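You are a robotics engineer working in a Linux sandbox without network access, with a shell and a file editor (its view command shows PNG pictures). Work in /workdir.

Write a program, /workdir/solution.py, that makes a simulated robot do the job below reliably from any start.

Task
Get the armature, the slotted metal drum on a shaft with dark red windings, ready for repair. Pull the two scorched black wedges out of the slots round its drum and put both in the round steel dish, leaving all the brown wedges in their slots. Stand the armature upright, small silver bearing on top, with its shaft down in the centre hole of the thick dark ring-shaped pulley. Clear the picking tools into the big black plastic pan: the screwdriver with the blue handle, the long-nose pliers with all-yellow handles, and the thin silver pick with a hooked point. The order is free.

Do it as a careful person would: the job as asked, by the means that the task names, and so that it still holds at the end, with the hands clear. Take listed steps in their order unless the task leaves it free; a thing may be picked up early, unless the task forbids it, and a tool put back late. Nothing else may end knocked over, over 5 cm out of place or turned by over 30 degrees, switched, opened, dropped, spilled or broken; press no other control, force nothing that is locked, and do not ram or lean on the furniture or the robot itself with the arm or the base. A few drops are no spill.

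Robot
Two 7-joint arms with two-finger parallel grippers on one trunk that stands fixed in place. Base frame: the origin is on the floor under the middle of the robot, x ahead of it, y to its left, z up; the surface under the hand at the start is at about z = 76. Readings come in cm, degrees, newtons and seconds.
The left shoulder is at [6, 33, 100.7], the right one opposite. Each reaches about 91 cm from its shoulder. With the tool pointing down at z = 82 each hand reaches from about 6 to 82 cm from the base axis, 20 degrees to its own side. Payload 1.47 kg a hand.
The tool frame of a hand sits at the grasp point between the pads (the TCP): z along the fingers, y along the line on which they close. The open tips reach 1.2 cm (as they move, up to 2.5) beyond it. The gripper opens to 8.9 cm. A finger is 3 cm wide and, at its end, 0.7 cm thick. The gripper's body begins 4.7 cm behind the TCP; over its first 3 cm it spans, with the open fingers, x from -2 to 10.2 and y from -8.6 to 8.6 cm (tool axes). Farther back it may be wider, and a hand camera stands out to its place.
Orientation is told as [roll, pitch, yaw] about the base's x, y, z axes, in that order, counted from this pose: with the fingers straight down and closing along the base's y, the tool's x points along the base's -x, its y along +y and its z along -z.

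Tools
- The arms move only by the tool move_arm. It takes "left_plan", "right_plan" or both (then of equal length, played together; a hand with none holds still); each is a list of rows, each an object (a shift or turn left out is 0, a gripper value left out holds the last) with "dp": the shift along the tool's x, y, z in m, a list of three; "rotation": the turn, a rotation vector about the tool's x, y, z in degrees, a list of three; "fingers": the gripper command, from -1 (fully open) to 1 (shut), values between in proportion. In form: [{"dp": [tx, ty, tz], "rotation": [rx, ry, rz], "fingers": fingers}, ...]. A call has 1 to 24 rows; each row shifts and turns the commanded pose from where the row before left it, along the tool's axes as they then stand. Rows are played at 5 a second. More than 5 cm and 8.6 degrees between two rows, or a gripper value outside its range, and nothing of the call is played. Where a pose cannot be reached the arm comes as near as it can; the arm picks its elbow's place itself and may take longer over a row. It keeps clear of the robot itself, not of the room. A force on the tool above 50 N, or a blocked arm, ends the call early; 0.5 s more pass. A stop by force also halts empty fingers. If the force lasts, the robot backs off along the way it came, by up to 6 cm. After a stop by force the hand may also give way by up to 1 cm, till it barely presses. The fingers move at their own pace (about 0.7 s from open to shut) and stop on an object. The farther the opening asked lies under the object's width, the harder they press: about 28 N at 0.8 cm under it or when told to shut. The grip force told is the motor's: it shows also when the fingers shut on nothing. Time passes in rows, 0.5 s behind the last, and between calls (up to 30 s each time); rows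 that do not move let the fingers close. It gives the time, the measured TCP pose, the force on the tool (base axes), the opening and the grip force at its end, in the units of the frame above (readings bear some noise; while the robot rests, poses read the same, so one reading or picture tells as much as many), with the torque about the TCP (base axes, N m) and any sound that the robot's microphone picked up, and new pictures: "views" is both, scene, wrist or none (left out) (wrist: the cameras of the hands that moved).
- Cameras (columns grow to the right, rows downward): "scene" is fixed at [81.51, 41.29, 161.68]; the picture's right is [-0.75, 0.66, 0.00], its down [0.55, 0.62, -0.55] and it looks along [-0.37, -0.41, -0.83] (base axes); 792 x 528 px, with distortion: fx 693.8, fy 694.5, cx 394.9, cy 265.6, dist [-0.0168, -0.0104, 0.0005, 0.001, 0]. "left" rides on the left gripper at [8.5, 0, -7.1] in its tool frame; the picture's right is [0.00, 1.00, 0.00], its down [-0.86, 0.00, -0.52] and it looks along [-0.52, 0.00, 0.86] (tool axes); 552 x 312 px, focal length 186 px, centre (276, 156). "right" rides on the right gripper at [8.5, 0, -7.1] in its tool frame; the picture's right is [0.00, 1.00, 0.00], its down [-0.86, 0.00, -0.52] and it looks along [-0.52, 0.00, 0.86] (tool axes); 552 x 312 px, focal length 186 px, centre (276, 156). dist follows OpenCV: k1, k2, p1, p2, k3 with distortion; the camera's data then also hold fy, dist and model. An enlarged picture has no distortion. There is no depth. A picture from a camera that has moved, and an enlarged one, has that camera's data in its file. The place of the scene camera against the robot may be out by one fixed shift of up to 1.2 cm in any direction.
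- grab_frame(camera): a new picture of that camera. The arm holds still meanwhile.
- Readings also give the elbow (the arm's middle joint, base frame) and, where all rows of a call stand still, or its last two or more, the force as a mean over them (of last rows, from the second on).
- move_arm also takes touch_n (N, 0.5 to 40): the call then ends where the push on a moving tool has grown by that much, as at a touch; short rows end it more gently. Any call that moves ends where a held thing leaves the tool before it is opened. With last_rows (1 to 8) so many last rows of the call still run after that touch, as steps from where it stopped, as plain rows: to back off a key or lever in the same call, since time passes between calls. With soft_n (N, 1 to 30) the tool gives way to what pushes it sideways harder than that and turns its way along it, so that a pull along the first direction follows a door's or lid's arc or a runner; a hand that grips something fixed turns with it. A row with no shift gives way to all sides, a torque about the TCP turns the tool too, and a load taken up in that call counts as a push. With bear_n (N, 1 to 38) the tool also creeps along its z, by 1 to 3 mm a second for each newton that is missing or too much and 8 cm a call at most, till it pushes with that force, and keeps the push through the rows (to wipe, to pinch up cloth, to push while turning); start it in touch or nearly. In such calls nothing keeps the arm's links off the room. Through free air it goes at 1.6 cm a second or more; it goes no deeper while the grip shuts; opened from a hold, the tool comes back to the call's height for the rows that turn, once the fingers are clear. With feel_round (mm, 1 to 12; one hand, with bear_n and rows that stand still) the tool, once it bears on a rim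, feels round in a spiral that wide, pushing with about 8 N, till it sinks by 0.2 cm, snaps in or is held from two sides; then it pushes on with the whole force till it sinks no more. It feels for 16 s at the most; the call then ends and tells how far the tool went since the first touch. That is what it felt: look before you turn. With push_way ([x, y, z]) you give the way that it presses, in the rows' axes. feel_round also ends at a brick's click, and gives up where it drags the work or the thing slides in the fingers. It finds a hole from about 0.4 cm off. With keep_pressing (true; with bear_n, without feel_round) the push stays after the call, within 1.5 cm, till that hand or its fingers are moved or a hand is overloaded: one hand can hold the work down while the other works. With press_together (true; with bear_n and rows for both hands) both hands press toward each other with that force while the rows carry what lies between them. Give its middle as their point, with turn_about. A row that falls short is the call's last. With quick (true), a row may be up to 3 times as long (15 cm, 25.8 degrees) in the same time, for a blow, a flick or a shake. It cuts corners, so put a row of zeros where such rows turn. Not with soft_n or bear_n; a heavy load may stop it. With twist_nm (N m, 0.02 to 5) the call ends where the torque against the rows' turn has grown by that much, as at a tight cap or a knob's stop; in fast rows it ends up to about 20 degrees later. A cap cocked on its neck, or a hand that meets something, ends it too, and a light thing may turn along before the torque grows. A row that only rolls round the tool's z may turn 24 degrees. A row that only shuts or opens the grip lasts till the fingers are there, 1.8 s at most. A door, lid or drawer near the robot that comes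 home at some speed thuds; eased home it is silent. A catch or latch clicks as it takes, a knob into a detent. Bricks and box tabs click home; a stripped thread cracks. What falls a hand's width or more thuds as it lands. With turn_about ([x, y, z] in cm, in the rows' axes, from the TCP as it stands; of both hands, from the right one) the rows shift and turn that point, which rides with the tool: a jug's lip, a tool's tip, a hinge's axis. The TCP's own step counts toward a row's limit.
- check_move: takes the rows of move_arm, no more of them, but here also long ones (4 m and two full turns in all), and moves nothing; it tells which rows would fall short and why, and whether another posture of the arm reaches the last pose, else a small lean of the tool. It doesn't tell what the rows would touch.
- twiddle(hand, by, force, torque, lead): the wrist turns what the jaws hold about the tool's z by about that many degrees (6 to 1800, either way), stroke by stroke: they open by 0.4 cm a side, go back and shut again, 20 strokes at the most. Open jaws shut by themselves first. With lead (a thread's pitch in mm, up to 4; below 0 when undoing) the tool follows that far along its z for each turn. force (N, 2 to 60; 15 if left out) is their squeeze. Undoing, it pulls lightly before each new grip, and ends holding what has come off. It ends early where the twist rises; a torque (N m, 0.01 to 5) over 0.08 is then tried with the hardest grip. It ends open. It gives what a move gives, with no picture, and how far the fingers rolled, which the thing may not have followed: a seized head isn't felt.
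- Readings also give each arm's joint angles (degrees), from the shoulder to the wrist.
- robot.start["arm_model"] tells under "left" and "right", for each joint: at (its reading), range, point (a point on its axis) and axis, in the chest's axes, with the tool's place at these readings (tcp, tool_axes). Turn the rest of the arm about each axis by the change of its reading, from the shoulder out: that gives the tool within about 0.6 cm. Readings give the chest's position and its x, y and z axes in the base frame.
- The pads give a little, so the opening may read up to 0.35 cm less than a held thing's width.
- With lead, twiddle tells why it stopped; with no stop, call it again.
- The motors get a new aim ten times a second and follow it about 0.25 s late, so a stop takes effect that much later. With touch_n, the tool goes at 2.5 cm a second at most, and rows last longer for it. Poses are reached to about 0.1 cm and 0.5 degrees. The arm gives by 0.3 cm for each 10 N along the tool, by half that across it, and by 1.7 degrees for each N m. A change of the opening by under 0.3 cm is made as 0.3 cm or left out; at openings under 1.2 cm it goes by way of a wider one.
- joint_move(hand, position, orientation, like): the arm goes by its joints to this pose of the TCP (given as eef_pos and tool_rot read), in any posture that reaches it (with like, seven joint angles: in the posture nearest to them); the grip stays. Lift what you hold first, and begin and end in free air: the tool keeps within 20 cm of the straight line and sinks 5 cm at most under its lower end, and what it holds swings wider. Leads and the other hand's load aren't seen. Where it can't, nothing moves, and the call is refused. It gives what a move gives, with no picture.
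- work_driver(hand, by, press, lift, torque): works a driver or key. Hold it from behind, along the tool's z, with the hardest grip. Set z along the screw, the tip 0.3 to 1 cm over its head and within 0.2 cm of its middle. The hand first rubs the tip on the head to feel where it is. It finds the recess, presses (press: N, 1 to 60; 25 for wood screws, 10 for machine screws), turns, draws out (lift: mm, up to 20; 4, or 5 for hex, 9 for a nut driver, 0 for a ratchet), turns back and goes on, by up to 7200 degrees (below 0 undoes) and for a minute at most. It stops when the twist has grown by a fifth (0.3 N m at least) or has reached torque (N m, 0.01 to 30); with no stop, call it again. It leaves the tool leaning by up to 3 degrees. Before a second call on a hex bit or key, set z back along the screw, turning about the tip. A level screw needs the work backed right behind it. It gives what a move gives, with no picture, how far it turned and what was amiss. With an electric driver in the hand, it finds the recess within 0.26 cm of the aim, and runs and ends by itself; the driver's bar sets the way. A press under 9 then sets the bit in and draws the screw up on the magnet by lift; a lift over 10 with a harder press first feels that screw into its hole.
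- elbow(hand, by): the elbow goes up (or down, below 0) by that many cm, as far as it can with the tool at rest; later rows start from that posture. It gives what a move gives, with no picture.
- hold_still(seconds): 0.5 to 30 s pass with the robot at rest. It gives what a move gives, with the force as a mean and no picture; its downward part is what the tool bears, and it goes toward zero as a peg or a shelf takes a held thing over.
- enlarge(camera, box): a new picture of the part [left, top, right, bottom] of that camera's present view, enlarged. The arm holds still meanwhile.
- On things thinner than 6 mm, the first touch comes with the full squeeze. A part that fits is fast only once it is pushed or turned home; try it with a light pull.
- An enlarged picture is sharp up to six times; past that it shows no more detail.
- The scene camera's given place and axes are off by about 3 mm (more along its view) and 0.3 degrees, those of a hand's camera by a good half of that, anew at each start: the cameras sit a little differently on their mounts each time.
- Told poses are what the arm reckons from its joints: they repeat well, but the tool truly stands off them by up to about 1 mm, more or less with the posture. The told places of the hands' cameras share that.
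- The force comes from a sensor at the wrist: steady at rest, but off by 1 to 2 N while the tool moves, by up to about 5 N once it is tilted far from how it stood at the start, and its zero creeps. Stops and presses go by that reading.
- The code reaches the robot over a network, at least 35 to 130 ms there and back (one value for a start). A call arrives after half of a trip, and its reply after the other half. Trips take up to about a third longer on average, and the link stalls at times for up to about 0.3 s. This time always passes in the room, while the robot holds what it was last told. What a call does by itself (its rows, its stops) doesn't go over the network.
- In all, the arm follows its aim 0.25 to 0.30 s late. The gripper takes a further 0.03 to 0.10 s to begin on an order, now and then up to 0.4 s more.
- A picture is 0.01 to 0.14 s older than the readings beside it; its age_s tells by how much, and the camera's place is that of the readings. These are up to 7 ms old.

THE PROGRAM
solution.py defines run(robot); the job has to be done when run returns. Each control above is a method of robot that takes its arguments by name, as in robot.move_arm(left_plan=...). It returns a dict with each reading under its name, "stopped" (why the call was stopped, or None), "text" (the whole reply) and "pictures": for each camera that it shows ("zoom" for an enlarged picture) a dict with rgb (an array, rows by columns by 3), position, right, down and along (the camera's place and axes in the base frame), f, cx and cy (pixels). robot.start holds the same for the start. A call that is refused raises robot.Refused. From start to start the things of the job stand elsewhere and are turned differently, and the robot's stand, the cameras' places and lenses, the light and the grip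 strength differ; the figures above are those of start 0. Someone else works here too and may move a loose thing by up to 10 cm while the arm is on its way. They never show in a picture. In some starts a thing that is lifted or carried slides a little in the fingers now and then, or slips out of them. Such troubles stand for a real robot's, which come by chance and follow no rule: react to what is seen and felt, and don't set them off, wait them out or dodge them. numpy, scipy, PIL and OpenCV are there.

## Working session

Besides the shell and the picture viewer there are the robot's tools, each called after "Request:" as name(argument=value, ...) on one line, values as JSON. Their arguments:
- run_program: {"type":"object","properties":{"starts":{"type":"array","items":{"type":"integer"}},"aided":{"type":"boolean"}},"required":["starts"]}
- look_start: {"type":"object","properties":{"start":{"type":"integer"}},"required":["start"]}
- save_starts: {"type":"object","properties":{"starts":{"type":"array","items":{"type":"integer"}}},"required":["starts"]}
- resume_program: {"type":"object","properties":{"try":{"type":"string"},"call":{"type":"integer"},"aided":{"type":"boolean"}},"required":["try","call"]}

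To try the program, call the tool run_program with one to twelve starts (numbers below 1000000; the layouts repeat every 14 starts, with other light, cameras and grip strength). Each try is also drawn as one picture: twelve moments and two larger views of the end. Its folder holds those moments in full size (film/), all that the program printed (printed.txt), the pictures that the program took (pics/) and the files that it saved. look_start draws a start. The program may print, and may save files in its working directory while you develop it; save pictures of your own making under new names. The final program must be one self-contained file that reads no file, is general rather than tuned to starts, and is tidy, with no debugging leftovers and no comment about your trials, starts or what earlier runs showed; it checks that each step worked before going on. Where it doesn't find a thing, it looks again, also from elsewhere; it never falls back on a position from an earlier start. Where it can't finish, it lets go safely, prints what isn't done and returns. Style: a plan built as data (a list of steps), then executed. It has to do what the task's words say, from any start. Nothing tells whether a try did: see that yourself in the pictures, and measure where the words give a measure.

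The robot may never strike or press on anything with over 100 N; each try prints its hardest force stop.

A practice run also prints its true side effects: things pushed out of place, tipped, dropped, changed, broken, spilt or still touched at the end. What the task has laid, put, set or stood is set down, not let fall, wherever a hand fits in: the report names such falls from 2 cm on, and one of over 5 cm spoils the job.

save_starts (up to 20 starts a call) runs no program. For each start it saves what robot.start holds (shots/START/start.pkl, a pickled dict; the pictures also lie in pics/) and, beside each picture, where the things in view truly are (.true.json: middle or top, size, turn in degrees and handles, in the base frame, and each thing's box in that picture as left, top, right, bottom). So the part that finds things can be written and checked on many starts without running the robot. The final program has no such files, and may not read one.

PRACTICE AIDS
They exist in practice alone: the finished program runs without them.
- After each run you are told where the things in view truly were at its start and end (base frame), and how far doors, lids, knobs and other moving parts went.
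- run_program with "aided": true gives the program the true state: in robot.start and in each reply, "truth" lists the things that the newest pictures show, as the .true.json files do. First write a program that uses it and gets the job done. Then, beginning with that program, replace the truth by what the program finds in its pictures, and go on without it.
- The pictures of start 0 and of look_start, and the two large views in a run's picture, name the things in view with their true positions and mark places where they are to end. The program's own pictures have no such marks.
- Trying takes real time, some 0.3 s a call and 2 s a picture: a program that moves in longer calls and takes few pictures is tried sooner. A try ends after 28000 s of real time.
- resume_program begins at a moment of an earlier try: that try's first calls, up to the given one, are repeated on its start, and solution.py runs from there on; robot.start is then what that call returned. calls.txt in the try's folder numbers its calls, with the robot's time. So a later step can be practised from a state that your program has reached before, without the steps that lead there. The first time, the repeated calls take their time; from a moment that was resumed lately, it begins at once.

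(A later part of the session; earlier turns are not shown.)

```bash
cd /workdir; cat src/f_routes.py src/g_eyes.py
```

```text
# --------------------------------------------------------------------------- grasps and routes

Grip = namedtuple("Grip", "stations widths slack spread depth middle")
GRIPS = {   # places along a thing to take it by, its widths there, their slack, extra opening, tip depth under its axis, its middle
    "screwdriver": Grip((-5.6, -4.2), (2.6, 2.4), 0.45, 1.1, 0.8, 0.0),
    "pliers": Grip((-3.2, -5.2), (3.8, 4.0), 0.55, 1.3, 0.6, -2.2),
    "pick": Grip((1.9, 0.6, 3.4), (0.85, 0.85, 0.85), 0.2, 1.5, 0.35, 0.6),
    "wedge": Grip((0.0,), (0.2,), 0.25, 1.4, 0.45, 0.0),
}
DISH_FLOOR = TABLE + 1.4
HOVER = 4.8                     # the armature is carried so far above its seat
WEDGES_FACE = -135.0            # the azimuth from which one hand reaches both wedges while the other steadies
CARRY = TABLE + 8.5             # finger tips with a light thing in them pass over the rims at this height
FINGER_WIDTH = 3.0
HAND_CORNERS = np.array([(x, s * y, z) for s in (-1, 1) for x, y, z in
                         [(2, 3, -4.7), (2, 7, -4.7), (-2, 3, -4.7), (-2, 7, -4.7), (6, 2, -4.7), (10, 2, -4.7),
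                          (1.5, 4, -2), (-1.5, 4, -2)]])

Fetch = namedtuple("Fetch", "station way lean yaw")
Stand = namedtuple("Stand", "side slant camera_up yaw")
Pull = namedtuple("Pull", "tilt skew")


def flat_grasp(name, thing, how):
    """The pose in which the fingers, their lowest corners at the grip's depth, straddle a thing that lies flat."""
    grip = GRIPS[name]
    R = leaning(azimuth_of(thing.R[:, 0]) + how.way, how.lean)
    point = thing.p + grip.stations[how.station] * thing.R[:, 0] - grip.depth * UP
    lowest_corner = FINGER_WIDTH * (0.5 * abs(R[2, 0]) * UP + 0.4 * R[2, 0] * R[:, 0] * [1, 1, 0])
    return Pose(point + lowest_corner - tip_reach(grip.widths[how.station]) * R[:, 2], R)


def flat_carry(name, thing, grasp, berth, yaw):
    """Lift the thing, draw it off the clutter toward the robot, then turn it and bring it over its berth."""
    rise = max(2.0, CARRY - thing.p[2] + GRIPS[name].depth) * UP
    lifted, middle = shifted(grasp, rise), thing.p + GRIPS[name].middle * thing.R[:, 0] + rise
    inward = np.array([min(0.0, berth.p[0] + 12 - middle[0]), 0, 0])
    return [lifted, shifted(lifted, inward)] + swung(shifted(lifted, inward), middle + inward, yaw, at_height(berth.p, middle[2]))


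def crowding(pose, armature):
    """A cost for a hand whose body comes close to the armature."""
    if armature is None:
        return 0.0
    corners = pose.p + HAND_CORNERS @ pose.R.T
    gap = min(np.linalg.norm(corners - armature.p - s * armature.R[:, 2], axis=1).min() - r
              for s, r in ((0.0, 4.0), (2.8, 1.6), (4.6, 1.2)))
    return 8.0 * max(0.0, 2.5 - gap)


def fetch_routes(rig, name, thing, berths, armature):
    routes = []
    stations = range(len(GRIPS[name].stations))
    for hand, station, way, lean in itertools.product(SIDE, stations, (0, 180), (18, 0, 28, -15)):
        grasp = flat_grasp(name, thing, Fetch(station, way, lean, 0))
        hover = shifted(grasp, 6 * UP)
        cost = 3 * station + {18: 0, 0: 0.5, 28: 5, -15: 6}[lean] + crowding(grasp, armature)
        for berth in berths:
            for yaw in both_ways(azimuth_of(berth.R[:, 0]) - azimuth_of(thing.R[:, 0])):
                carry = flat_carry(name, thing, grasp, berth, yaw)
                poses = [rig.over(hand, hover), hover, grasp] + carry + [shifted(carry[-1], -8 * UP)]
                routes.append(Route(hand, poses, cost + abs(yaw) / 90, Fetch(station, way, lean, round(yaw))))
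    return routes


def side_frame(armature, side):
    """The armature's axes, the first pointing to the side that the hand comes from: the top of a lying one."""
    return frame(armature.R[:, 2], UP if side is None else heading(side))


def drum_grasp(armature, how):
    """The pose with the fingers on two sides of the drum and the hand slanting off the armature's axis."""
    R = side_frame(armature, how.side) @ turn([0, 1, 0], how.slant)
    tips = armature.p - 0.13 * armature.R[:, 2] - 1.1 * R[:, 2] - 0.4 * R[:, 0]
    return Pose(tips + tip_reach(2 * DRUM_RADIUS) * R[:, 2], frame(-R[:, 2], R[:, 0] * (-1 if how.camera_up else 1)))


def facing(armature, side):
    """The azimuth to which the hand's side of the armature points once it has been tipped upright."""
    return azimuth_of(-armature.R[:, 2]) if side is None else side


def carried(grasp, thing, goal):
    """Where the hand that holds the thing so has to be for the thing to be at goal."""
    Q = goal.R @ thing.R.T
    return Pose(goal.p + Q @ (grasp.p - thing.p), Q @ grasp.R)


def upright_carry(arm, armature, grasp, pulley, how):
    """Lift the armature, turn it where the arm has room, and hold it upright just short of the pulley."""
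    lifted = shifted(grasp, (SEATED + HOVER - armature.p[2]) * UP)
    middle = at_height(armature.p, SEATED + HOVER)
    turning = swung(lifted, middle, how.yaw, middle)
    inward = max((arm.drawn_in(pose, 2.0).p - pose.p for pose in turning), key=np.linalg.norm)
    toward = heading(facing(armature, how.side) + how.yaw)
    short = Pose(at_height(pulley.p, SEATED + HOVER) + 12 * unit((middle + inward - pulley.p) * [1, 1, 0]), frame(UP, toward))
    upright = carried(grasp, Pose(armature.p, side_frame(armature, how.side)), short)
    return [shifted(grasp, 2.5 * UP)] + [shifted(pose, inward) for pose in [lifted] + turning] + [upright]


def stand_routes(rig, armature, pulley, wedges):
    """Ways to stand the armature in the pulley, cheapest where its scorched wedges come to face the hands."""
    sides = range(120, 241, 20) if stands(armature) else [None]
    routes = []
    for hand, side, slant, camera_up in itertools.product(SIDE, sides, (45, 53, 37, 60), (True, False)):
        grasp = drum_grasp(armature, Stand(side, slant, camera_up, 0))
        hover, held = backed(grasp, 7), Pose(armature.p, side_frame(armature, side))
        offset = azimuth_of(np.sum(wedges, axis=0) @ held.R) if len(wedges) else 0.0
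        for end in WEDGES_FACE - 9 + np.array([0, -8, 8, -18, -30, -45, -60, -80, 20]):
            miss = abs(wrap(end + offset - WEDGES_FACE))
            for yaw in both_ways(end - facing(armature, side)):
                how = Stand(side, slant, camera_up, round(yaw))
                seated = carried(grasp, held, Pose(at_height(pulley.p, SEATED), frame(UP, heading(end))))
                poses = ([rig.over(hand, hover), hover, grasp] + upright_carry(rig.arms[hand], armature, grasp, pulley, how)
                         + [shifted(seated, HOVER * UP), seated])
                cost = 20 * np.tanh(miss / 70) + abs(yaw) / 90 + abs(slant - 45) / 5 + 6 * (not camera_up)
                routes.append(Route(hand, poses, cost, how))
    return routes


def wedge_grasp(armature, out, how):
    """The pose with the finger tips against the drum's upper edge, on either side of a wedge."""
    R = leaning(azimuth_of(-out) + how.skew, how.tilt)
    edge = armature.p + DRUM_RADIUS * out + DRUM_TOP * armature.R[:, 2]
    return Pose(edge + 0.33 * R[:, 0] - (tip_reach(0) - 0.03) * R[:, 2], R)


def wedge_carry(grasp, out, berth, release):
    """Draw the wedge up out of its slot and away from the armature, and bring it over its berth."""
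    drawn = shifted(grasp, 1.6 * UP)
    return [drawn, shifted(drawn, 5 * out), Pose(at_height(berth, CARRY + 1) - tip_reach(0) * release[:, 2], release)]


def pull_routes(rig, armature, out, berth):
    routes = []
    for hand, tilt, skew, lean in itertools.product(SIDE, (45, 54, 62), (0, -9, 9), (0, 22)):
        how = Pull(tilt, skew)
        grasp = wedge_grasp(armature, out, how)
        hover = backed(grasp, 2)
        outward = azimuth_of(berth - rig.arms[hand].shoulder)
        carry = wedge_carry(grasp, out, berth, leaning(outward + 20 * (not lean) * np.sign(wrap(azimuth_of(-out) - outward)), lean))
        viewpoint = shifted(grasp, 11 * out + 4 * UP)
        poses = [rig.over(hand, viewpoint), viewpoint, hover, grasp] + carry + [shifted(carry[-1], -8 * UP)]
        routes.append(Route(hand, poses, (tilt - 45) / 4 + abs(skew) + lean / 10 + 8 * (hand == "left"), how))
    return routes


def bearing_grasp(armature, R):
    """The pose with the lower corners of the fingers on the bearing."""
    upward = R[:, 0] * np.sign(R[2, 0])
    return Pose(armature.p + 3.7 * armature.R[:, 2] + 1.5 * upward - 2.2 * R[:, 2], R)


def steady_routes(rig, hand, armature, other_heading):
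    """Ways to take the standing armature by its bearing, well aside of the other hand."""
    routes = []
    for apart, tilt, camera_up in itertools.product((90, 100, 115), (50, 60, 40), (False, True)):
        R = leaning(other_heading - SIDE[hand] * apart, tilt)
        grasp = bearing_grasp(armature, R if camera_up else rolled(R))
        hover = backed(grasp, 7)
        cost = abs(apart - 100) / 5 + abs(tilt - 50) / 4 + 10 * camera_up
        routes.append(Route(hand, [rig.over(hand, hover), hover, grasp], cost))
    return routes

# --------------------------------------------------------------------------- looking

BALL = unit([np.roll((0, a, b), k) for a in (-1, 1) for b in (-1.62, 1.62) for k in range(3)])
MIDDLE_OF_BENCH = np.array([52.0, 0.0, TABLE])
SURVEYS = [[(34, 26), (64, 20)], [(44, 38), (58, 6), (30, 8)]]     # places to look down from, on each hand's side
SURE_OF_ARMATURE, SURE_OF_WEDGE = 0.38, 0.4


def finger_screens(pose, opening):
    inner, tip = opening / 2 - 0.1, tip_reach(opening) + 0.1
    outline = [(inner, tip), (inner + 1, tip), (inner, tip - 4), (inner + 3.6, tip - 4), (inner + 4.2, -4.7), (inner, -4.7)]
    clouds = [[(x, s * y, z) for x in (-1.7, 1.7) for y, z in outline] for s in (-1, 1)]
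    clouds.append([(x, y, -4.7) for x in (-2, 2.4) for y in (-9, 9)])
    return [pose.p + np.array(cloud) @ pose.R.T for cloud in clouds]


def looking_down(eye, azimuth, tilt=0.0):
    """The pose of a hand whose camera is at eye and looks down, tipped by tilt toward azimuth."""
    R = leaning(azimuth, CAMERA_LEAN + tilt)
    return Pose(eye - R @ CAMERA_IN_TOOL, R)


class Eyes:
    """Finds things with the cameras and remembers where each was seen last."""

    def __init__(self, rig):
        self.rig, self.known, self.overview = rig, {}, []
        self.first = dict(rig.robot.start["pictures"])
        self.first_poses = {hand: rig.pose(hand) for hand in SIDE}

    # ----- pictures

    def screens(self, camera):
        clouds = []
        for hand, arm in self.rig.arms.items():
            clouds += finger_screens(self.rig.pose(hand), self.rig.opening(hand))
            if hand != camera:
                centres, radii = arm.balls(self.rig.posture(hand))
                clouds += [centre + 0.85 * radius * BALL for centre, radius in zip(centres[0, :-1], radii)]
        return clouds

    def frame(self, camera):
        return View(self.rig.call("grab_frame", camera=camera)["pictures"][camera], self.screens(camera))

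    def zoom(self, camera, centre, radius):
        """A picture enlarged so far that it just holds a ball of this radius."""
        lens, size = View(self.first[camera]), np.array(self.first[camera]["rgb"].shape[1::-1])
        point = centre if camera == "scene" else carried(Pose(centre, np.eye(3)), self.rig.pose(camera), self.first_poses[camera]).p
        corners = np.clip(lens.project(point + radius * 1.15 * BALL), 0, size)
        part = np.clip(np.max(np.ptp(corners, axis=0) / size), 1 / 6, 1)
        if part > 0.9:
            return self.frame(camera)
        corner = np.clip((corners.min(axis=0) + corners.max(axis=0) - part * size) / 2, 0, size - part * size)
        reply = self.rig.call("enlarge", camera=camera, box=np.concatenate([corner, corner + part * size]).round(1).tolist())
        return View(reply["pictures"]["zoom"], self.screens(camera))

    def bring_camera(self, routes):
        """Begin the best of the routes, with the other hand out of the way; gives the hand."""
        route, _ = self.rig.best(routes)
        self.rig.make_room(route)
        self.rig.begin([route])
        self.rig.set_opening(route.hand, FULL_OPENING)
        return route.hand

    def look_down_on(self, point):
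        routes = []
        for hand, aside, short in itertools.product(SIDE, (0, -25, 25), (4, 10, 18)):
            azimuth = azimuth_of(point - self.rig.arms[hand].shoulder) + aside
            eye = at_height(point, CRUISE + 11) - short * heading(azimuth)
            pose = looking_down(eye, azimuth, short - 4)
            if aside == 0 and short == 4 and self.rig.is_at(hand, pose, within=5, turned=12):
                return hand
            routes.append(Route(hand, [pose], short + abs(aside) / 8 + flat_distance(self.rig.pose(hand).p, point) / 15))
        return self.bring_camera(routes)

    def survey(self, round_):
        """Picture the whole bench from above; the second round does it from other places and with the scene camera."""
        self.overview = []
        for hand in SIDE:
            self.rig.park(hand)
        if round_:
            self.overview.append(self.frame("scene"))
        for hand, side in SIDE.items():
            for x, y in SURVEYS[round_]:
                poses = [looking_down(np.array([x, side * y, CRUISE + 13]), side * aside) for aside in (0, -25, 25)]
                self.bring_camera([Route(hand, [pose], 2 * k) for k, pose in enumerate(poses)])
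                self.overview.append(self.frame(hand))

    # ----- things

    @staticmethod
    def candidates(name, views, centre, radius, count):
        if name == "armature":
            return [s.pose for s in spot_windings(views, centre, radius, count) if s.score > 0.08]
        return [s.pose for s in spot_flat(name, views, centre, radius, count) if s.score > 0.2]

    def examine(self, name, camera, guess):
        """Take a close look at a place; gives the thing's pose if it is there."""
        if name == "armature":
            view = self.zoom(camera, guess.p, 8.0)
            sighting = pose_armature(view, spot_windings([view], guess.p, 5, 1)[0].pose.p)
            sure = SURE_OF_ARMATURE
        else:
            view = self.zoom(camera, at_height(guess.p, SHAPES[name].height), extent(name) + 2)
            sighting = measure_flat(name, [view], spot_flat(name, [view], guess.p, 3, 1)[0].pose)
            sure = SHAPES[name].sure
        return sighting.pose if sighting.score >= sure else None

    def watch(self, name, camera, guess):
        """Look for a thing at and round a place without moving; gives its pose if it is there."""
        found = self.examine(name, camera, guess)
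        if found is None:
            for other in self.candidates(name, [self.frame(camera)], guess.p, 14, 3):
                found = found or self.examine(name, camera, other)
        if found:
            self.known[name] = found
        return found

    def guesses(self, name):
        """Places to look for a thing: where it was seen last, then the likeliest in ever fresher surveys."""
        if name in self.known:
            yield self.known.pop(name)
        for round_ in ([None] if self.overview else []) + [0, 1]:
            if round_ is not None:
                self.survey(round_)
            yield from self.candidates(name, self.overview, MIDDLE_OF_BENCH, 56, 3)

    def find(self, name):
        """The pose of a thing, from a fresh look at it from above."""
        for guess in self.guesses(name):
            try:
                found = self.watch(name, self.look_down_on(guess.p), guess)
            except OutOfReach:
                continue
            if found:
                return found
        raise Lost(f"the {name} is nowhere to be seen")

    def recall(self, name):
        return self.known[name] if name in self.known else self.find(name)

    def confirm(self, name, hand):
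        """The pose of a thing that the hand has come near, or has come to put something in."""
        found = self.watch(name, hand, self.known[name]) or self.watch(name, "scene", self.known[name])
        if found is None:
            raise Setback(f"the {name} is no longer where it was")
        return found

    def armature_at(self, camera, guess, give):
        """The pose of the armature if it is about at guess, and the view of it."""
        view = self.zoom(camera, guess.p + guess.R[:, 2], 6.5)
        sighting = measure_armature(view, guess, give)
        if sighting.score < SURE_OF_ARMATURE:
            raise Setback("the armature is not where it should be")
        return sighting.pose, view

    def wedges_from(self, camera):
        """The directions from the armature's axis to the scorched wedges on the side that a camera sees."""
        armature, view = self.armature_at(camera, self.known["armature"], 0.3)
        if camera != "scene":
            self.known["armature"] = armature
        directions, signs = wedge_signs(view, armature)
        tops = [k for k in range(3, len(signs) - 3) if signs[k] >= max(SURE_OF_WEDGE, signs[max(0, k - 12):k + 13].max())]
        return [directions[k] for k in sorted(tops, key=lambda k: -signs[k])[:2]]

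    def look_across(self, armature, side):
        """Bring a camera to where it sees a side of the armature well, at a slant to its axis."""
        routes = []
        for hand, aside, slant in itertools.product(SIDE, (0, -15, 15), (50, 62, 42)):
            back = frame(armature.R[:, 2], side) @ turn(UP, aside) @ turn([0, 1, 0], slant)[:, 2]
            eye = armature.p + back * (CRUISE + 9 - armature.p[2]) / max(back[2], 0.55)
            tilt = np.degrees(np.arccos(back[2]))
            azimuth = azimuth_of(-back if tilt > 20 else eye - self.rig.arms[hand].shoulder)
            pose = looking_down(at_height(eye, CRUISE + 11), azimuth, max(0.0, tilt - 25))
            routes.append(Route(hand, [pose], abs(aside) / 5 + abs(slant - 50) / 5))
        return self.bring_camera(routes)

    def wedges(self, wanted):
        """Directions to the scorched wedges that stick out of the armature; looks round it till enough are seen."""
        armature, found = self.known["armature"], []
        sides = [heading(WEDGES_FACE + by) for by in (0, -70, 40)] if stands(armature) else [UP]
        for side in sides + [None]:
            if len(found) >= wanted:
                break
            try:
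                seen = self.wedges_from("scene" if side is None else self.look_across(armature, side))
            except Setback:
                continue
            found += [way for way in seen if all(way @ other < 0.95 for other in found)]
        return found

    def wedges_in_dish(self):
        dish = self.find("dish")
        view = self.zoom(self.look_down_on(dish.p), at_height(dish.p, DISH_FLOOR), 7)
        sightings = [measure_flat("wedge", [view], guess) for guess in self.candidates("wedge", [view], dish.p, 6.8, 4)]
        return sum(s.score >= SHAPES["wedge"].sure for s in sightings)

    def loose_wedge(self, near):
        """The pose of a wedge that has fallen about there."""
        hand = self.look_down_on(near)
        azimuth = azimuth_of(self.rig.pose(hand).R[:, 0])
        tiles = [at_height(near, TABLE) + ahead * heading(azimuth) for ahead in (0, -9, 9)]
        views = [self.zoom(hand, tile, 6.5) for tile in tiles]
        for guess in self.candidates("wedge", views, near, 14, 5):
            if flat_distance(guess.p, self.recall("dish").p) > 7:
                found = self.examine("wedge", hand, guess)
                if found:
                    self.known["wedge"] = found
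                    return found
        raise Lost("the fallen wedge is nowhere to be seen")

    def bare_spot(self):
        """A wide empty place on the bench that both hands reach."""
        between = np.array([40.0, 0.0, TABLE])
        patch = Patch([self.frame(self.look_down_on(between))], level(between, TABLE), 32, 2)
        light = patch.maps["light"]
        bare = (patch.clear == 0) | (np.abs(light - np.percentile(light[patch.clear > 0], 70)) < 0.3)
        room = cv2.distanceTransform(bare.astype(np.uint8), cv2.DIST_L2, 5) / patch.scale
        for name in ("dish", "pan"):
            room = np.minimum(room, np.linalg.norm(patch.points - level(self.recall(name).p, TABLE).p, axis=-1) - extent(name))
        worth = np.minimum(room, 12) - 0.1 * np.linalg.norm(patch.points - between, axis=-1)
        column, row = peaks(patch.within(worth.astype(np.float32), 16), 1, 1)[0]
        return patch.points[row, column]
```

```bash
cd /workdir; cat src/h_job.py src/i_plan.py; cat dev/probe.py dev/show.py dev/load.py
```

```text
# --------------------------------------------------------------------------- the work

LANES = {"screwdriver": (0.0, 1.2), "pliers": (1.8, -3.0), "pick": (0.0, 4.4)}     # along and across the pan


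def berths(name, holder, occupied=0):
    """The poses in which a thing's middle may be laid in the pan or the dish."""
    if name == "wedge":
        spot = at_height(holder.p, DISH_FLOOR) + [0, 4.4 * occupied - 2.2, 0]
        return [Pose(spot, turn(UP, yaw)) for yaw in range(0, 360, 45)]
    R = turn(UP, wrap(azimuth_of(holder.R[:, 0]) - 45, 180) + 45)
    along, across = LANES[name]
    return [Pose(at_height(holder.p, TABLE + 0.4) + across * R[:, 1] + along * way[:, 0], way) for way in (R, rolled(R))]


def has_moved(before, after):
    return flat_distance(before.p, after.p) > 2.0


class Job:
    def __init__(self, robot):
        self.rig = Rig(robot)
        self.eyes = Eyes(self.rig)
        self.tried = []             # the ways begun so far; a new try prefers another
        self.load = None            # (hand, the way back to where it can be put down) while a thing is held
        self.pulled = 0             # wedges that are out of their slots
        self.in_dish = 0
        self.fallen = []            # where wedges have left the fingers

    # ----- shared moves

    def begin(self, topic, routes):
        """Bring a hand to the start of the best route, with the other one out of the way."""
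        def repeats(route):
            return sum(topic == name and route.hand == hand and route.detail[:-1] == how[:-1] for name, hand, how in self.tried)

        route, _ = self.rig.best([route._replace(cost=route.cost + 3 * repeats(route)) for route in routes])
        self.tried.append((topic, route.hand, route.detail))
        self.rig.park(OTHER[route.hand])
        return self.rig.begin([route])

    def feel(self, hand, pose, force=3.0, step=0.3):
        """Creep to a pose; gives how far short of it a touch ended the move."""
        self.rig.slide(hand, [pose], step=step, swing=3.0, touch_n=force)
        return float(np.linalg.norm(self.rig.pose(hand).p - pose.p))

    def approach(self, hand, pose):
        if self.feel(hand, pose, 4.0, 1.5) > 1.0:
            raise Setback("the hand met something on its way")

    def clasp(self, hand, width, slack):
        got = self.rig.set_opening(hand, 0)
        if abs(got - width) > slack:
            self.rig.set_opening(hand, got + 1.2)
            raise Setback(f"the fingers closed to {got:.2f} cm, not on something {width} cm wide")
        return got

    def check_hold(self, name, hand, width, stopped):
        if "left the tool" in (stopped or "") or self.rig.opening(hand) < 0.6 * width - 0.03:
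            self.load = None
            below = level(self.rig.pose(hand).p, TABLE)
            self.eyes.known[name] = below
            if name == "wedge":
                self.fallen.append(below.p)
            raise Setback(f"the {name} slipped out of the fingers")

    def carry(self, name, hand, poses, width, step=2.0):
        stopped = self.rig.slide(hand, poses, step=step, swing=6.0)
        self.check_hold(name, hand, width, stopped)
        if stopped or not self.rig.is_at(hand, poses[-1], within=1.0):
            raise Setback(f"the carry fell short: {stopped or 'out of reach'}")

    def lower(self, name, hand, depth, width, force):
        """Take a held thing down till it rests; gives how far it went."""
        start = self.rig.pose(hand)
        stopped = self.rig.slide(hand, [shifted(start, -depth * UP)], step=0.35, touch_n=force)
        self.check_hold(name, hand, width, stopped)
        return start.p[2] - self.rig.pose(hand).p[2]

    def let_go(self, hand, spread):
        self.rig.set_opening(hand, min(FULL_OPENING, self.rig.opening(hand) + spread))
        self.load = None

    def withdraw(self):
        """Put down what is still held, and bring both hands up clear of everything."""
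        if self.load:
            hand, way_back = self.load
            self.rig.slide(hand, way_back, step=1.5, swing=6.0, touch_n=8.0)
            self.feel(hand, shifted(self.rig.pose(hand), (TABLE + 1.5 - self.rig.pose(hand).p[2]) * UP), 4.0)
            self.let_go(hand, 1.3)
        for hand in SIDE:
            here = self.rig.pose(hand)
            if here.p[2] < CRUISE - 1:
                if self.rig.is_gripping(hand):
                    self.let_go(hand, 1.6)
                away = unit(UP - here.R[:, 2]) if here.R[2, 2] < -0.8 else -here.R[:, 2]
                self.rig.slide(hand, [shifted(here, 7 * away)], step=1.5)
                self.rig.rise(hand)

    def aim_at(self, name, hand, holder, berth, width):
        """Follow the dish or the pan, if it is not where it was; gives the berth as it is now."""
        for _ in range(3):
            options = berths(name, self.eyes.confirm(holder, hand), self.in_dish)
            before, berth = berth, max(options, key=lambda option: option.R[:, 0] @ berth.R[:, 0])
            if flat_distance(before.p, berth.p) > 0.3:
                self.carry(name, hand, [carried(self.rig.pose(hand), before, berth)], width)
            if not has_moved(before, berth):
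                break
        return berth

    # ----- things that lie flat

    def fetch(self, name, holder):
        """Pick a thing up and lay it in the holder, or half way there if no one hand reaches both."""
        rig, eyes, grip = self.rig, self.eyes, GRIPS[name]
        thing, places = eyes.known[name], berths(name, eyes.recall(holder), self.in_dish)
        try:
            route = self.begin(name, fetch_routes(rig, name, thing, places, eyes.known.get("armature")))
        except OutOfReach:
            holder, spot = None, eyes.bare_spot()
            places = [Pose(spot, turn(UP, yaw)) for yaw in (0, 180)]
            route = self.begin(name, fetch_routes(rig, name, thing, places, eyes.known.get("armature")))
        hand, how = route.hand, route.detail
        berth = max(places, key=lambda place: place.R[:, 0] @ turn(UP, how.yaw) @ thing.R[:, 0])

        self.approach(hand, route.poses[1])
        seen = eyes.confirm(name, hand)
        swivel = wrap(azimuth_of(seen.R[:, 0]) - azimuth_of(thing.R[:, 0]), SHAPES[name].period)
        if has_moved(thing, seen) or abs(swivel) > 15:
            raise Setback(f"the {name} has been moved")
        thing = Pose(seen.p, turn(UP, swivel) @ thing.R)
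        grasp = flat_grasp(name, thing, how)
        rig.set_opening(hand, grip.widths[how.station] + grip.spread)
        self.approach(hand, shifted(grasp, 3.5 * UP))
        short = self.feel(hand, grasp)
        if short > 0.15:
            rig.slide(hand, [shifted(rig.pose(hand), 0.08 * UP)])
        width = self.clasp(hand, grip.widths[how.station], grip.slack)

        self.load = hand, []
        self.carry(name, hand, flat_carry(name, thing, rig.pose(hand), berth, how.yaw - swivel), width)
        if holder:
            berth = self.aim_at(name, hand, holder, berth, width)
        self.lower(name, hand, CARRY + 0.6 - berth.p[2], width, 1.5 if name == "wedge" else 4.0)
        self.let_go(hand, 0.9)
        eyes.known[name] = Pose(berth.p - grip.middle * berth.R[:, 0], berth.R)
        if name == "wedge" and not holder:
            self.fallen.append(berth.p)

    def tool_is_in_pan(self, name):
        tool = self.eyes.find(name)
        pan = self.eyes.recall("pan")
        if flat_distance(tool.p, pan.p) < 25:
            pan = self.eyes.find("pan")
        along, across, _ = (tool.p + GRIPS[name].middle * tool.R[:, 0] - pan.p) @ pan.R
        return abs(along) < 9.5 and abs(across) < 6.8

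    def clear_tool(self, name):
        self.fetch(name, "pan")

    # ----- the armature

    def armature_stands(self):
        pulley, armature = self.eyes.recall("pulley"), self.eyes.find("armature")
        return stands(armature) and flat_distance(armature.p, pulley.p) < 1.7

    def stand_armature(self, wedges=None):
        rig, eyes = self.rig, self.eyes
        wedges = eyes.wedges(2 - self.pulled) if wedges is None else wedges
        armature, pulley = eyes.known["armature"], eyes.known["pulley"]
        route = self.begin("armature", stand_routes(rig, armature, pulley, wedges))
        hand, how = route.hand, route.detail
        rig.set_opening(hand, FULL_OPENING)
        self.approach(hand, route.poses[1])
        seen, _ = eyes.armature_at(hand, armature, 0.3)
        if has_moved(armature, seen):
            raise Setback("the armature has been moved")
        armature, grasp = seen, drum_grasp(seen, how)
        self.approach(hand, backed(grasp, 5.5))
        if self.feel(hand, grasp) > 0.6:
            raise Setback("the fingers met something on the way down")
        width = self.clasp(hand, 2 * DRUM_RADIUS, 0.4)

        way = upright_carry(rig.arms[hand], armature, grasp, pulley, how)
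        self.load = hand, [shifted(grasp, 1.0 * UP)]
        self.carry("armature", hand, way, width, step=1.5)
        self.load = hand, way[-2::-1] + [shifted(grasp, 1.0 * UP)]
        held, _ = eyes.armature_at(hand, carried(armature, grasp, rig.pose(hand)), 1.5)
        pulley = eyes.confirm("pulley", hand)
        held = Pose(held.p, frame(held.R[:, 2], -rig.pose(hand).R[:, 2]))
        above = carried(rig.pose(hand), held, Pose(at_height(pulley.p, SEATED + HOVER), frame(UP, held.R[:, 0])))
        self.carry("armature", hand, [above], width, step=1.5)
        self.load = hand, [above] + way[::-1] + [shifted(grasp, 1.0 * UP)]
        if self.lower("armature", hand, HOVER + 1.5, width, 4.0) < HOVER - 1.5:
            raise Setback("the shaft missed the hole")
        self.let_go(hand, FULL_OPENING)
        eyes.known["armature"] = level(pulley.p, SEATED)

    # ----- the wedges

    def dish_holds(self, count):
        if self.pulled >= count:
            self.in_dish = self.eyes.wedges_in_dish()
        return self.in_dish >= count

    def clear_wedge(self, count):
        """Bring one more wedge to the dish: one that has fallen, else one from its slot."""
        if self.fallen:
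            self.eyes.loose_wedge(self.fallen.pop())
            self.fallen.append(self.eyes.known["wedge"].p)
            self.fetch("wedge", "dish")
            return self.fallen.pop(0)
        if not self.armature_stands():
            return self.stand_armature()
        wedges = self.eyes.wedges(1)
        if not wedges:
            raise Setback("no scorched wedge is to be seen in the drum")
        try:
            self.pull_wedge(max(wedges, key=lambda way: way @ heading(WEDGES_FACE + 20)))
        except OutOfReach:
            self.withdraw()
            self.stand_armature(wedges)

    def steady(self, hand, other_heading):
        """Take the armature by its bearing, if that is within reach."""
        rig = self.rig
        try:
            route = rig.begin(steady_routes(rig, hand, self.eyes.known["armature"], other_heading))
        except OutOfReach:
            return
        rig.set_opening(hand, 4.4)
        self.approach(hand, route.poses[1])
        if self.feel(hand, route.poses[2]) > 0.8:
            raise Setback("the fingers met something on the way to the bearing")
        self.clasp(hand, 2.4, 0.45)

    def pull_wedge(self, out):
        rig, eyes = self.rig, self.eyes
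        berth = berths("wedge", eyes.recall("dish"), self.in_dish)[0]
        route = self.begin("pull", pull_routes(rig, eyes.known["armature"], out, berth.p))
        hand, how = route.hand, route.detail
        self.approach(hand, route.poses[1])
        self.steady(OTHER[hand], azimuth_of(-out))
        seen = [way for way in eyes.wedges_from(hand) if way @ out > 0.96]
        if not seen:
            raise Setback("the wedge is not where it seemed to be")
        out = unit(seen[0] * [1, 1, 0])
        grasp = wedge_grasp(level(eyes.known["armature"].p, SEATED), out, how)
        rig.set_opening(hand, 1.7)
        self.approach(hand, backed(grasp, 1.6))
        self.feel(hand, backed(grasp, -0.8), 1.5, 0.2)
        rig.slide(hand, [backed(rig.pose(hand), 0.14)])
        width = self.clasp(hand, 0.25, 0.19)

        way = wedge_carry(rig.pose(hand), out, berth.p, route.poses[-1].R)
        rig.slide(hand, way[:1], step=0.2)
        if rig.opening(hand) < 0.5 * width:
            raise Setback("the fingers slid off the wedge")
        self.pulled, self.load = self.pulled + 1, (hand, [])
        self.carry("wedge", hand, way[1:], width)
        berth = self.aim_at("wedge", hand, "dish", berth, width)
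        self.lower("wedge", hand, CARRY + 1.5 - berth.p[2], width, 1.5)
        self.let_go(hand, 1.4)

# --------------------------------------------------------------------------- the plan

Step = namedtuple("Step", "goal check action arguments")
PLAN = [
    Step("the armature stands upright in the pulley", Job.armature_stands, Job.stand_armature, ()),
    Step("one scorched wedge lies in the dish", Job.dish_holds, Job.clear_wedge, (1,)),
    Step("both scorched wedges lie in the dish", Job.dish_holds, Job.clear_wedge, (2,)),
    Step("the pick lies in the pan", Job.tool_is_in_pan, Job.clear_tool, ("pick",)),
    Step("the screwdriver lies in the pan", Job.tool_is_in_pan, Job.clear_tool, ("screwdriver",)),
    Step("the pliers lie in the pan", Job.tool_is_in_pan, Job.clear_tool, ("pliers",)),
]
TRIES = 5


def carry_out(job, step):
    """Act till the step's check holds; gives whether it does."""
    for tries_left in range(TRIES, -1, -1):
        try:
            if step.check(job, *step.arguments):
                return True
            if tries_left:
                step.action(job, *step.arguments)
        except Setback as setback:
            print(f"Setback on the way to '{step.goal}': {setback}.")
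        job.withdraw()
    return False


def run(robot):
    job = Job(robot)
    undone = [step for step in PLAN if not carry_out(job, step)]
    for hand in SIDE:
        job.rig.park(hand)
    print("Not done: " + "; ".join(step.goal for step in undone) + "." if undone else "The job is done.")

# ===== DEV PROBE (not part of the final program)
import pickle, time as _time, sys as _sys
NAMES = dict(pliers='long nose pliers', pick='hook pick', pan='drain pan', dish='steel parts dish', pulley='pulley bore', wedge='scorched slot wedge')
def LOG(*a): print(*[np.round(x, 2).tolist() if isinstance(x, (float, np.floating, np.ndarray)) else x for x in a], file=open('log.txt', 'a'))
def true_pose(name, t):
    c = np.array(t.get('centre', t.get('top')), float); R = turn(UP, t['yaw'])
    if name in ('armature', 'wedge'): R = R @ turn([0, 1, 0], t['tilt'])
    if name == 'pliers': c = c + R @ [2.23, 0.68, 0.1]
    if name == 'pick': c = c + R @ [-0.35, -0.33, 0]
    return Pose(c, R)
class DEV: n = 0; truth = {}; wedges = []; last = None; rig = None; ctx = ''
_call = Rig.call
def call(self, control, **a):
    DEV.rig = self
    try: r = _call(self, control, **a)
    except Setback as e: LOG('  REFUSED', str(e)[:150]); raise
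    if r.get('stopped') and 'touch' not in r['stopped']: LOG('  STOP', r['stopped'][:90])
    if control in ('grab_frame', 'enlarge'):
        DEV.last = r
        tr = r.get('truth', [])
        for t in tr:
            if 'yaw' in t and t['name'] not in ('slot wedge', 'scorched slot wedge', 'wire scrap', 'screw'):
                o = DEV.truth.get(t['name']); c = t.get('centre', t.get('top'))
                if o and np.linalg.norm(np.subtract(o.get('centre', o.get('top')), c)) > 0.6: LOG('   ~', t['name'], o.get('centre', o.get('top')), o['yaw'], '->', c, t['yaw'], t.get('tilt'))
                DEV.truth[t['name']] = t
        DEV.wedges = [t for t in tr if t['name'] == 'scorched slot wedge']
    return r
Rig.call = call
_vinit = View.__init__
def vinit(self, picture, screens=()):
    _vinit(self, picture, screens)
    if len(screens):
        DEV.n += 1; self.id = DEV.n
        f = _sys._getframe(2); names = []
        while f and len(names) < 5: names.append(f.f_code.co_name + ':' + str(f.f_locals.get('name', '')) ); f = f.f_back
        pic = dict(picture); pic['rgb'] = cv2.imencode('.png', picture['rgb'][..., ::-1])[1]
        pickle.dump(dict(pic=pic, screens=screens, truth=dict(DEV.truth), seen=[t['name'] for t in DEV.last.get('truth', [])], wedges=DEV.wedges, ctx=names, poses={h: tuple(DEV.rig.pose(h)) for h in SIDE}, open={h: DEV.rig.opening(h) for h in SIDE}), open('v%03d.pkl' % DEV.n, 'wb'))
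View.__init__ = vinit
def err(name, pose):
    t = DEV.truth.get(NAMES.get(name, name))
    if name == 'wedge': t = min(DEV.wedges, key=lambda t: flat_distance(t['centre'], pose.p), default=None)
    if not t: return ['at', pose.p]
    tp = true_pose(name, t)
    if name == 'armature': return ['err', pose.p - tp.p, round(float(np.degrees(np.arccos(min(1, pose.R[:, 2] @ tp.R[:, 2])))), 1)]
    return ['err', (pose.p - tp.p)[:2], round(float(wrap(azimuth_of(pose.R[:, 0]) - t['yaw'] if name != 'wedge' else azimuth_of(pose.R[:, 0]) - azimuth_of(tp.R[:, 2]), SHAPES[name].period or 1e-3)))]
def logged(fn, fmt):
    def g(*a, **k):
        r = fn(*a, **k); x = fmt(r, *a, **k)
        if x: LOG(*x)
        return r
    return g
measure_flat = logged(measure_flat, lambda r, name, v, g: ['  v%d' % DEV.n, name, float(r.score), *err(name, r.pose)])
pose_armature = logged(pose_armature, lambda r, *a: ['  v%d' % DEV.n, 'armature', float(r.score), *err('armature', r.pose)])
measure_armature = logged(measure_armature, lambda r, *a: _sys._getframe(2).f_code.co_name == 'armature_at' and ['  v%d' % DEV.n, 'armature_at', float(r.score), *err('armature', r.pose)])
def _ws(r, view, arm):
    d, sg = r; pk = sorted([i for i in range(len(sg)) if sg[i] == sg[max(0, i - 12):i + 13].max()], key=lambda i: -sg[i])[:4]
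    R = frame(arm.R[:, 2], view.eye - arm.p); t = DEV.truth.get('armature')
    tw = [round(azimuth_of((np.array(w['centre']) - t['centre']) @ R)) for w in DEV.wedges if t and np.linalg.norm(np.array(w['centre']) - t['centre']) < 4.5]
    return ['  signs', [(round(azimuth_of(d[i] @ R)), round(float(sg[i]), 2)) for i in pk], 'true', tw]
wedge_signs = logged(wedge_signs, _ws)
Job.begin = logged(Job.begin, lambda r, self, topic, routes: ['ROUTE', topic, r.hand, tuple(r.detail), 't', round(self.rig.now['time_s'])])
Job.feel = logged(Job.feel, lambda r, self, hand, *a: r > 0.15 and ['  feel', hand, r])
Job.clasp = logged(Job.clasp, lambda r, self, hand, *a: ['  clasp', hand, r])
Job.lower = logged(Job.lower, lambda r, self, name, hand, depth, *a: ['  lower', name, r, 'of', depth])
Eyes.survey = logged(Eyes.survey, lambda r, self, k: ['SURVEY', k])
_print = print
def print(*a, **k):
    if 'file' not in k: LOG('PRINT', *a)
    _print(*a, **k)
import sys,pickle,cv2,numpy as np
d=sys.argv[1]; cols=3; ims=[]
for k in sys.argv[2:]:
    dd,k=(k.split(':') if ':' in k else (d,k))
    v=pickle.load(open(f'/workdir/runs/{dd}/v{int(k):03d}.pkl','rb')); im=cv2.imdecode(v['pic']['rgb'],1)
    im=cv2.resize(im,(552,int(552*im.shape[0]/im.shape[1])))[:312]; cv2.putText(im,f'{dd} v{k}',(4,14),0,.45,(0,255,255),1); ims.append(im)
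while len(ims)%cols: ims.append(0*ims[0])
cv2.imwrite('/tmp/a.png',np.vstack([np.hstack(ims[i:i+cols]) for i in range(0,len(ims),cols)]))
import sys,pickle,time,json,glob,os
for f in ('a_geom','b_kin','c_rig','d_vision','e_armature'):
    if os.path.exists(f'/workdir/src/{f}.py'): exec(compile(open(f'/workdir/src/{f}.py').read(),f,'exec'))
NAMES = dict(pliers='long nose pliers', pick='hook pick', pan='drain pan', dish='steel parts dish', pulley='pulley bore', wedge='scorched slot wedge')
def true_pose(name,t):
    c=np.array(t.get('centre',t.get('top')),float); R=turn(UP,t['yaw'])
    if name in('armature','wedge'): R=R@turn([0,1,0],t['tilt'])
    if name=='pliers': c=c+R@[2.23,0.68,0.1]
    if name=='pick': c=c+R@[-0.35,-0.33,0]
    return Pose(c,R)
def start_truth(n):
    T={}
    for f in glob.glob(f'/workdir/shots/{n}/pics/*.true.json'):
        d=json.load(open(f)); d=d if isinstance(d,list) else d.get('things',d.get('truth'))
        for t in d: T.setdefault(t['name'],t)
    return T
def L(n): return pickle.load(open('/workdir/runs/'+n+'.pkl','rb'))
```

```bash
cd /workdir; cat runs/009_start0/log.txt | cut -c1-170 | head -230
```

```text
SURVEY 0
  v5 pulley 0.85 err [0.05, -0.15] 0
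  v6 armature 0.3 err [19.51, -28.17, -0.19] 100.9
  v8 armature 0.3 err [19.5, -28.16, -0.18] 101.1
  v9 armature 0.14 err [32.33, -34.92, -0.11] 137.2
  v10 armature 0.59 err [0.23, 0.04, -0.44] 2.5
  v11 armature_at 0.58 err [0.02, -0.25, -0.29] 2.2
  signs [(36, 0.65), (65, 0.45), (-18, 0.42), (-52, 0.24)] true [-18, 35]
ROUTE armature left (None, 45, True, 124) t 58
  v12 armature_at 0.67 err [-0.04, -0.02, -0.25] 1.0
  clasp left 7.57
  STOP stopped in row 5 (left hand): the held thing left the tool; the commanded pose is now the 
PRINT Setback on the way to 'the armature stands upright in the pulley': the armature slipped out of the fingers.
   ~ armature [62.7, 5.2, 80.2] -132.0 -> [64.0, 4.5, 80.2] -171.0 53
  v13 armature 0.59 err [0.06, -0.37, -0.11] 33.0
  v14 armature_at 0.59 err [0.01, -0.29, -0.1] 32.2
  signs [(47, 0.29), (-57, 0.22), (14, 0.14), (-10, -0.0)] true [9]
  v15 armature_at 0.46 err [-1.16, -0.01, -0.1] 33.1
  signs [(50, 0.3), (5, 0.22), (-63, 0.06)] true [2]
ROUTE armature right (None, 45, True, 175) t 94
  v16 armature_at 0.67 err [0.47, 0.26, -0.35] 32.1
  clasp right 7.51
   ~ armature [64.0, 4.5, 80.2] -171.0 -> [64.2, 3.4, 87.7] 16.0 1
  v17 armature_at 0.74 err [0.13, 0.01, -0.34] 2.6
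  v18 pulley 0.78 err [-0.04, -0.07] 0
  STOP stopped in row 16 (right hand): the force on the tool changed by as much as was asked; the
  lower armature 4.84 of 6.3
   ~ armature [64.2, 3.4, 87.7] 16.0 -> [75.1, 8.0, 82.3] 17.0 0
  v19 armature 0.8 err [0.03, -0.07, -0.09] 1.5
  v20 armature 0.8 err [0.02, -0.08, -0.09] 1.2
  v21 armature_at 0.51 err [-0.11, -0.24, -0.19] 2.1
  signs [(43, 0.41), (8, 0.25), (-42, 0.1), (-57, 0.07)] true [7]
  v22 dish 0.89 err [0.15, -0.3] 0
ROUTE pull right (45, 0) t 146
  REFUSED joint_move was refused: it found no way there; nothing moved
  clasp left 2.64
  v23 armature_at 0.45 err [0.1, -0.03, -0.41] 1.4
  signs [(-33, 0.68), (50, 0.2), (22, 0.18), (-3, 0.08)] true [-34]
PRINT Setback on the way to 'one scorched wedge lies in the dish': the wedge is not where it seemed to be.
  v24 armature 0.77 err [-0.07, -0.32, 0.13] 0.6
  v25 armature_at 0.5 err [-0.15, -0.33, 0.0] 2.0
  signs [(42, 0.37), (7, 0.27), (-43, 0.11), (-14, 0.07)] true [6]
  v26 armature_at 0.6 err [0.09, -0.39, 0.0] 2.5
  signs [(70, 0.72), (46, 0.23), (-40, 0.2), (16, 0.01)] true [75]
  v27 armature_at 0.38 err [-0.03, -0.54, -0.11] 2.4
  v28 armature_at 0.72 err [-1.14, 0.2, 0.07] 0.3
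  signs [(11, 0.25), (27, 0.24), (-7, 0.23), (-23, 0.13)] true [155]
PRINT Setback on the way to 'one scorched wedge lies in the dish': no scorched wedge is to be seen in the drum.
  v29 armature 0.8 err [0.01, -0.09, -0.13] 1.5
  v30 armature_at 0.51 err [-0.08, -0.18, -0.24] 2.9
  signs [(44, 0.47), (9, 0.34), (-39, 0.1), (-57, 0.07)] true [8]
ROUTE pull right (54, 0) t 224
  clasp left 2.64
  v31 armature_at 0.4 err [0.05, -0.26, -0.34] 3.0
  signs [(-34, 0.61), (39, 0.28), (-3, 0.21), (22, 0.16)] true [-34]
PRINT Setback on the way to 'one scorched wedge lies in the dish': the wedge is not where it seemed to be.
  v32 armature 0.8 err [-0.07, -0.39, 0.17] 0.6
  v33 armature_at 0.52 err [-0.18, -0.37, 0.04] 1.7
  signs [(42, 0.39), (7, 0.23), (-14, 0.12), (-41, 0.1)] true [7]
  v34 armature_at 0.6 err [0.07, -0.44, 0.03] 2.4
  signs [(69, 0.68), (43, 0.22), (-39, 0.15)] true [77]
  v35 armature_at 0.37 err [0.03, -0.63, -0.08] 2.5
  v36 armature_at 0.72 err [-1.12, 0.16, 0.11] 0.5
  signs [(11, 0.26), (27, 0.25), (-5, 0.23), (-23, 0.13)] true [156]
PRINT Setback on the way to 'one scorched wedge lies in the dish': no scorched wedge is to be seen in the drum.
  v37 armature 0.79 err [0.0, -0.15, -0.09] 1.3
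  v38 armature_at 0.52 err [-0.08, -0.24, -0.18] 2.7
  signs [(44, 0.43), (9, 0.34), (-42, 0.09), (-12, 0.01)] true [8]
ROUTE pull right (62, 0) t 296
  clasp left 2.64
  v39 armature_at 0.39 err [0.08, -0.02, -0.23] 3.3
  signs [(-35, 0.46), (50, 0.36), (23, 0.03), (-3, -0.02)] true [-34]
PRINT Setback on the way to 'one scorched wedge lies in the dish': the wedge is not where it seemed to be.
  v40 armature 0.78 err [-0.1, -0.35, 0.1] 1.1
  v41 armature_at 0.52 err [-0.2, -0.36, 0.0] 2.1
  signs [(43, 0.42), (9, 0.27), (-43, 0.1), (27, 0.08)] true [7]
ROUTE pull right (54, 0) t 343
  clasp left 2.64
  v42 armature_at 0.4 err [0.06, -0.7, -0.17] 6.1
  signs [(-35, 0.61), (48, 0.32), (-6, 0.15), (7, 0.11)] true [-35]
PRINT Setback on the way to 'both scorched wedges lie in the dish': the wedge is not where it seemed to be.
  v43 armature 0.77 err [-0.13, -0.37, 0.18] 0.9
  v44 armature_at 0.52 err [-0.25, -0.42, 0.05] 1.9
  signs [(42, 0.38), (7, 0.24), (-42, 0.15), (-15, 0.1)] true [7]
  v45 armature_at 0.58 err [0.01, -0.45, -0.01] 2.4
  signs [(69, 0.72), (45, 0.26), (-40, 0.17)] true [76]
  v46 armature_at 0.38 err [0.21, -0.67, -0.16] 4.4
  v47 armature_at 0.72 err [-1.13, 0.12, 0.02] 0.3
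  signs [(11, 0.25), (27, 0.24), (-5, 0.22), (-24, 0.14)] true [155]
PRINT Setback on the way to 'both scorched wedges lie in the dish': no scorched wedge is to be seen in the drum.
  v48 armature 0.78 err [0.04, -0.15, -0.16] 1.2
  v49 armature_at 0.52 err [-0.01, -0.2, -0.22] 2.1
  signs [(43, 0.39), (8, 0.28), (-43, 0.08), (-58, 0.05)] true [8]
  v50 armature_at 0.61 err [0.2, -0.52, -0.15] 2.6
  signs [(70, 0.71), (45, 0.23), (-42, 0.16), (-3, -0.18)] true [78]
  v51 armature_at 0.4 err [0.04, -0.44, -0.26] 2.6
  signs [(54, 0.5), (-34, 0.42), (10, -0.03), (26, -0.03)] true [-31]
ROUTE pull right (45, 0) t 433
  clasp left 2.68
  v52 armature_at 0.49 err [0.13, 0.03, -0.24] 2.3
  signs [(38, 0.26), (2, 0.22), (-46, 0.07), (-70, 0.06)] true [1]
PRINT Setback on the way to 'both scorched wedges lie in the dish': the wedge is not where it seemed to be.
  v53 armature 0.77 err [-0.04, -0.31, 0.15] 1.2
  v54 armature_at 0.5 err [-0.17, -0.37, -0.0] 1.8
  signs [(42, 0.37), (7, 0.24), (-42, 0.12), (27, 0.12)] true [7]
  v55 armature_at 0.59 err [0.17, -0.44, -0.02] 1.9
  signs [(69, 0.75), (45, 0.27), (-39, 0.17), (16, 0.05)] true [77]
  v56 armature_at 0.36 err [0.28, -0.68, -0.11] 3.8
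  v57 armature_at 0.72 err [-1.07, 0.16, 0.06] 0.5
  signs [(27, 0.26), (11, 0.26), (-5, 0.25), (-42, 0.12)] true [156]
PRINT Setback on the way to 'both scorched wedges lie in the dish': no scorched wedge is to be seen in the drum.
  v58 armature 0.79 err [0.05, -0.14, -0.06] 1.6
  v59 armature_at 0.51 err [-0.03, -0.23, -0.18] 2.6
  signs [(43, 0.39), (8, 0.33), (-41, 0.11), (-57, 0.05)] true [9]
  v60 armature_at 0.6 err [0.22, -0.51, -0.1] 2.8
  signs [(70, 0.68), (44, 0.26), (-39, 0.23), (-57, 0.05)] true [78]
  v61 armature_at 0.39 err [0.09, -0.49, -0.16] 3.0
  signs [(53, 0.5), (-32, 0.44), (24, -0.02), (-3, -0.02)] true [-31]
ROUTE pull right (45, 0) t 525
  clasp left 2.68
  v62 armature_at 0.51 err [0.1, -0.29, -0.22] 4.4
  signs [(-3, 0.26), (30, 0.2), (63, 0.06), (-22, 0.06)] true [-3]
PRINT Setback on the way to 'both scorched wedges lie in the dish': the wedge is not where it seemed to be.
  v63 pick 0.42 err [-39.62, 2.64] -48
  v65 pick 0.56 err [-35.6, 14.43] -144
  v66 pan 0.83 err [0.07, -0.3] -1
  v67 pan 0.83 err [0.07, -0.3] -1
ROUTE pick right (0, 0, 18, -1) t 570
  feel right 8.09
PRINT Setback on the way to 'the pick lies in the pan': the hand met something on its way.
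  v68 pick 0.62 err [-35.78, 12.38] -141
  v69 pan 0.83 err [0.07, -0.3] -1
  REFUSED joint_move was refused: it found no way there; nothing moved
  REFUSED joint_move was refused: it found no way there; nothing moved
  REFUSED joint_move was refused: it found no way there; nothing moved
PRINT Setback on the way to 'the pick lies in the pan': no clear way for the right arm.
  v70 pick 0.62 err [-35.52, 12.72] -141
  v71 pan 0.83 err [0.07, -0.3] -1
  REFUSED joint_move was refused: it found no way there; nothing moved
  REFUSED joint_move was refused: it found no way there; nothing moved
  REFUSED joint_move was refused: it found no way there; nothing moved
PRINT Setback on the way to 'the pick lies in the pan': no clear way for the right arm.
  v72 pick 0.61 err [-35.78, 12.64] -141
  v73 pan 0.83 err [0.07, -0.3] -1
ROUTE pick right (0, 180, 0, -3) t 608
  v74 pick 0.53 err [-38.94, 11.61] -139
  v76 pick 0.58 err [-38.08, 17.0] -53
PRINT Setback on the way to 'the pick lies in the pan': the pick has been moved.
  REFUSED joint_move was refused: it found no way there; nothing moved
  REFUSED joint_move was refused: it found no way there; nothing moved
  REFUSED joint_move was refused: it found no way there; nothing moved
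PRINT Setback on the way to 'the pick lies in the pan': no clear way for the right arm.
  v77 pick 0.41 err [-39.45, 2.13] -48
  v79 pick 0.56 err [-35.6, 14.69] -141
  v80 pan 0.83 err [0.07, -0.3] -1
  v81 screwdriver 0.88 err [0.0, -0.01] 0
ROUTE screwdriver right (0, 0, 18, -14) t 645
  v82 screwdriver 0.9 err [-0.22, -0.01] 0
  clasp right 2.6
   ~ screwdriver [67.0, -15.1, 77.8] 17.0 -> [28.6, 17.0, 84.8] 3.0 5
  v83 pan 0.66 err [1.62, 0.14] -1
  STOP stopped in row 23 (right hand): the force on the tool changed by as much as was asked; the
  lower screwdriver 7.23 of 8.7
   ~ screwdriver [28.6, 17.0, 84.8] 3.0 -> [30.0, 17.5, 77.7] 3.0 0
  v84 screwdriver 0.91 err [0.15, -0.08] 1
  v85 pan 0.8 err [0.29, -0.08] -1
  v86 pliers 0.78 err [0.04, -0.06] 0
ROUTE pliers right (0, 0, 18, -10) t 701
  v87 pliers 0.85 err [-0.08, -0.06] 0
  feel right 0.2
  clasp right 3.87
   ~ long nose pliers [69.5, -19.1, 77.0] 13.0 -> [30.2, 12.5, 84.7] 2.0 3
  v88 pan 0.87 err [0.07, -0.08] -1
  STOP stopped in row 24 (right hand): the force on the tool changed by as much as was asked; the
  lower pliers 7.87 of 8.7
   ~ long nose pliers [30.2, 12.5, 84.7] 2.0 -> [30.1, 12.3, 76.9] 2.0 0
  v89 pliers 0.84 err [0.2, -0.04] 0
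  v90 pan 0.79 err [0.29, -0.32] -1
PRINT Not done: one scorched wedge lies in the dish; both scorched wedges lie in the dish; the pick lies in the pan.
```

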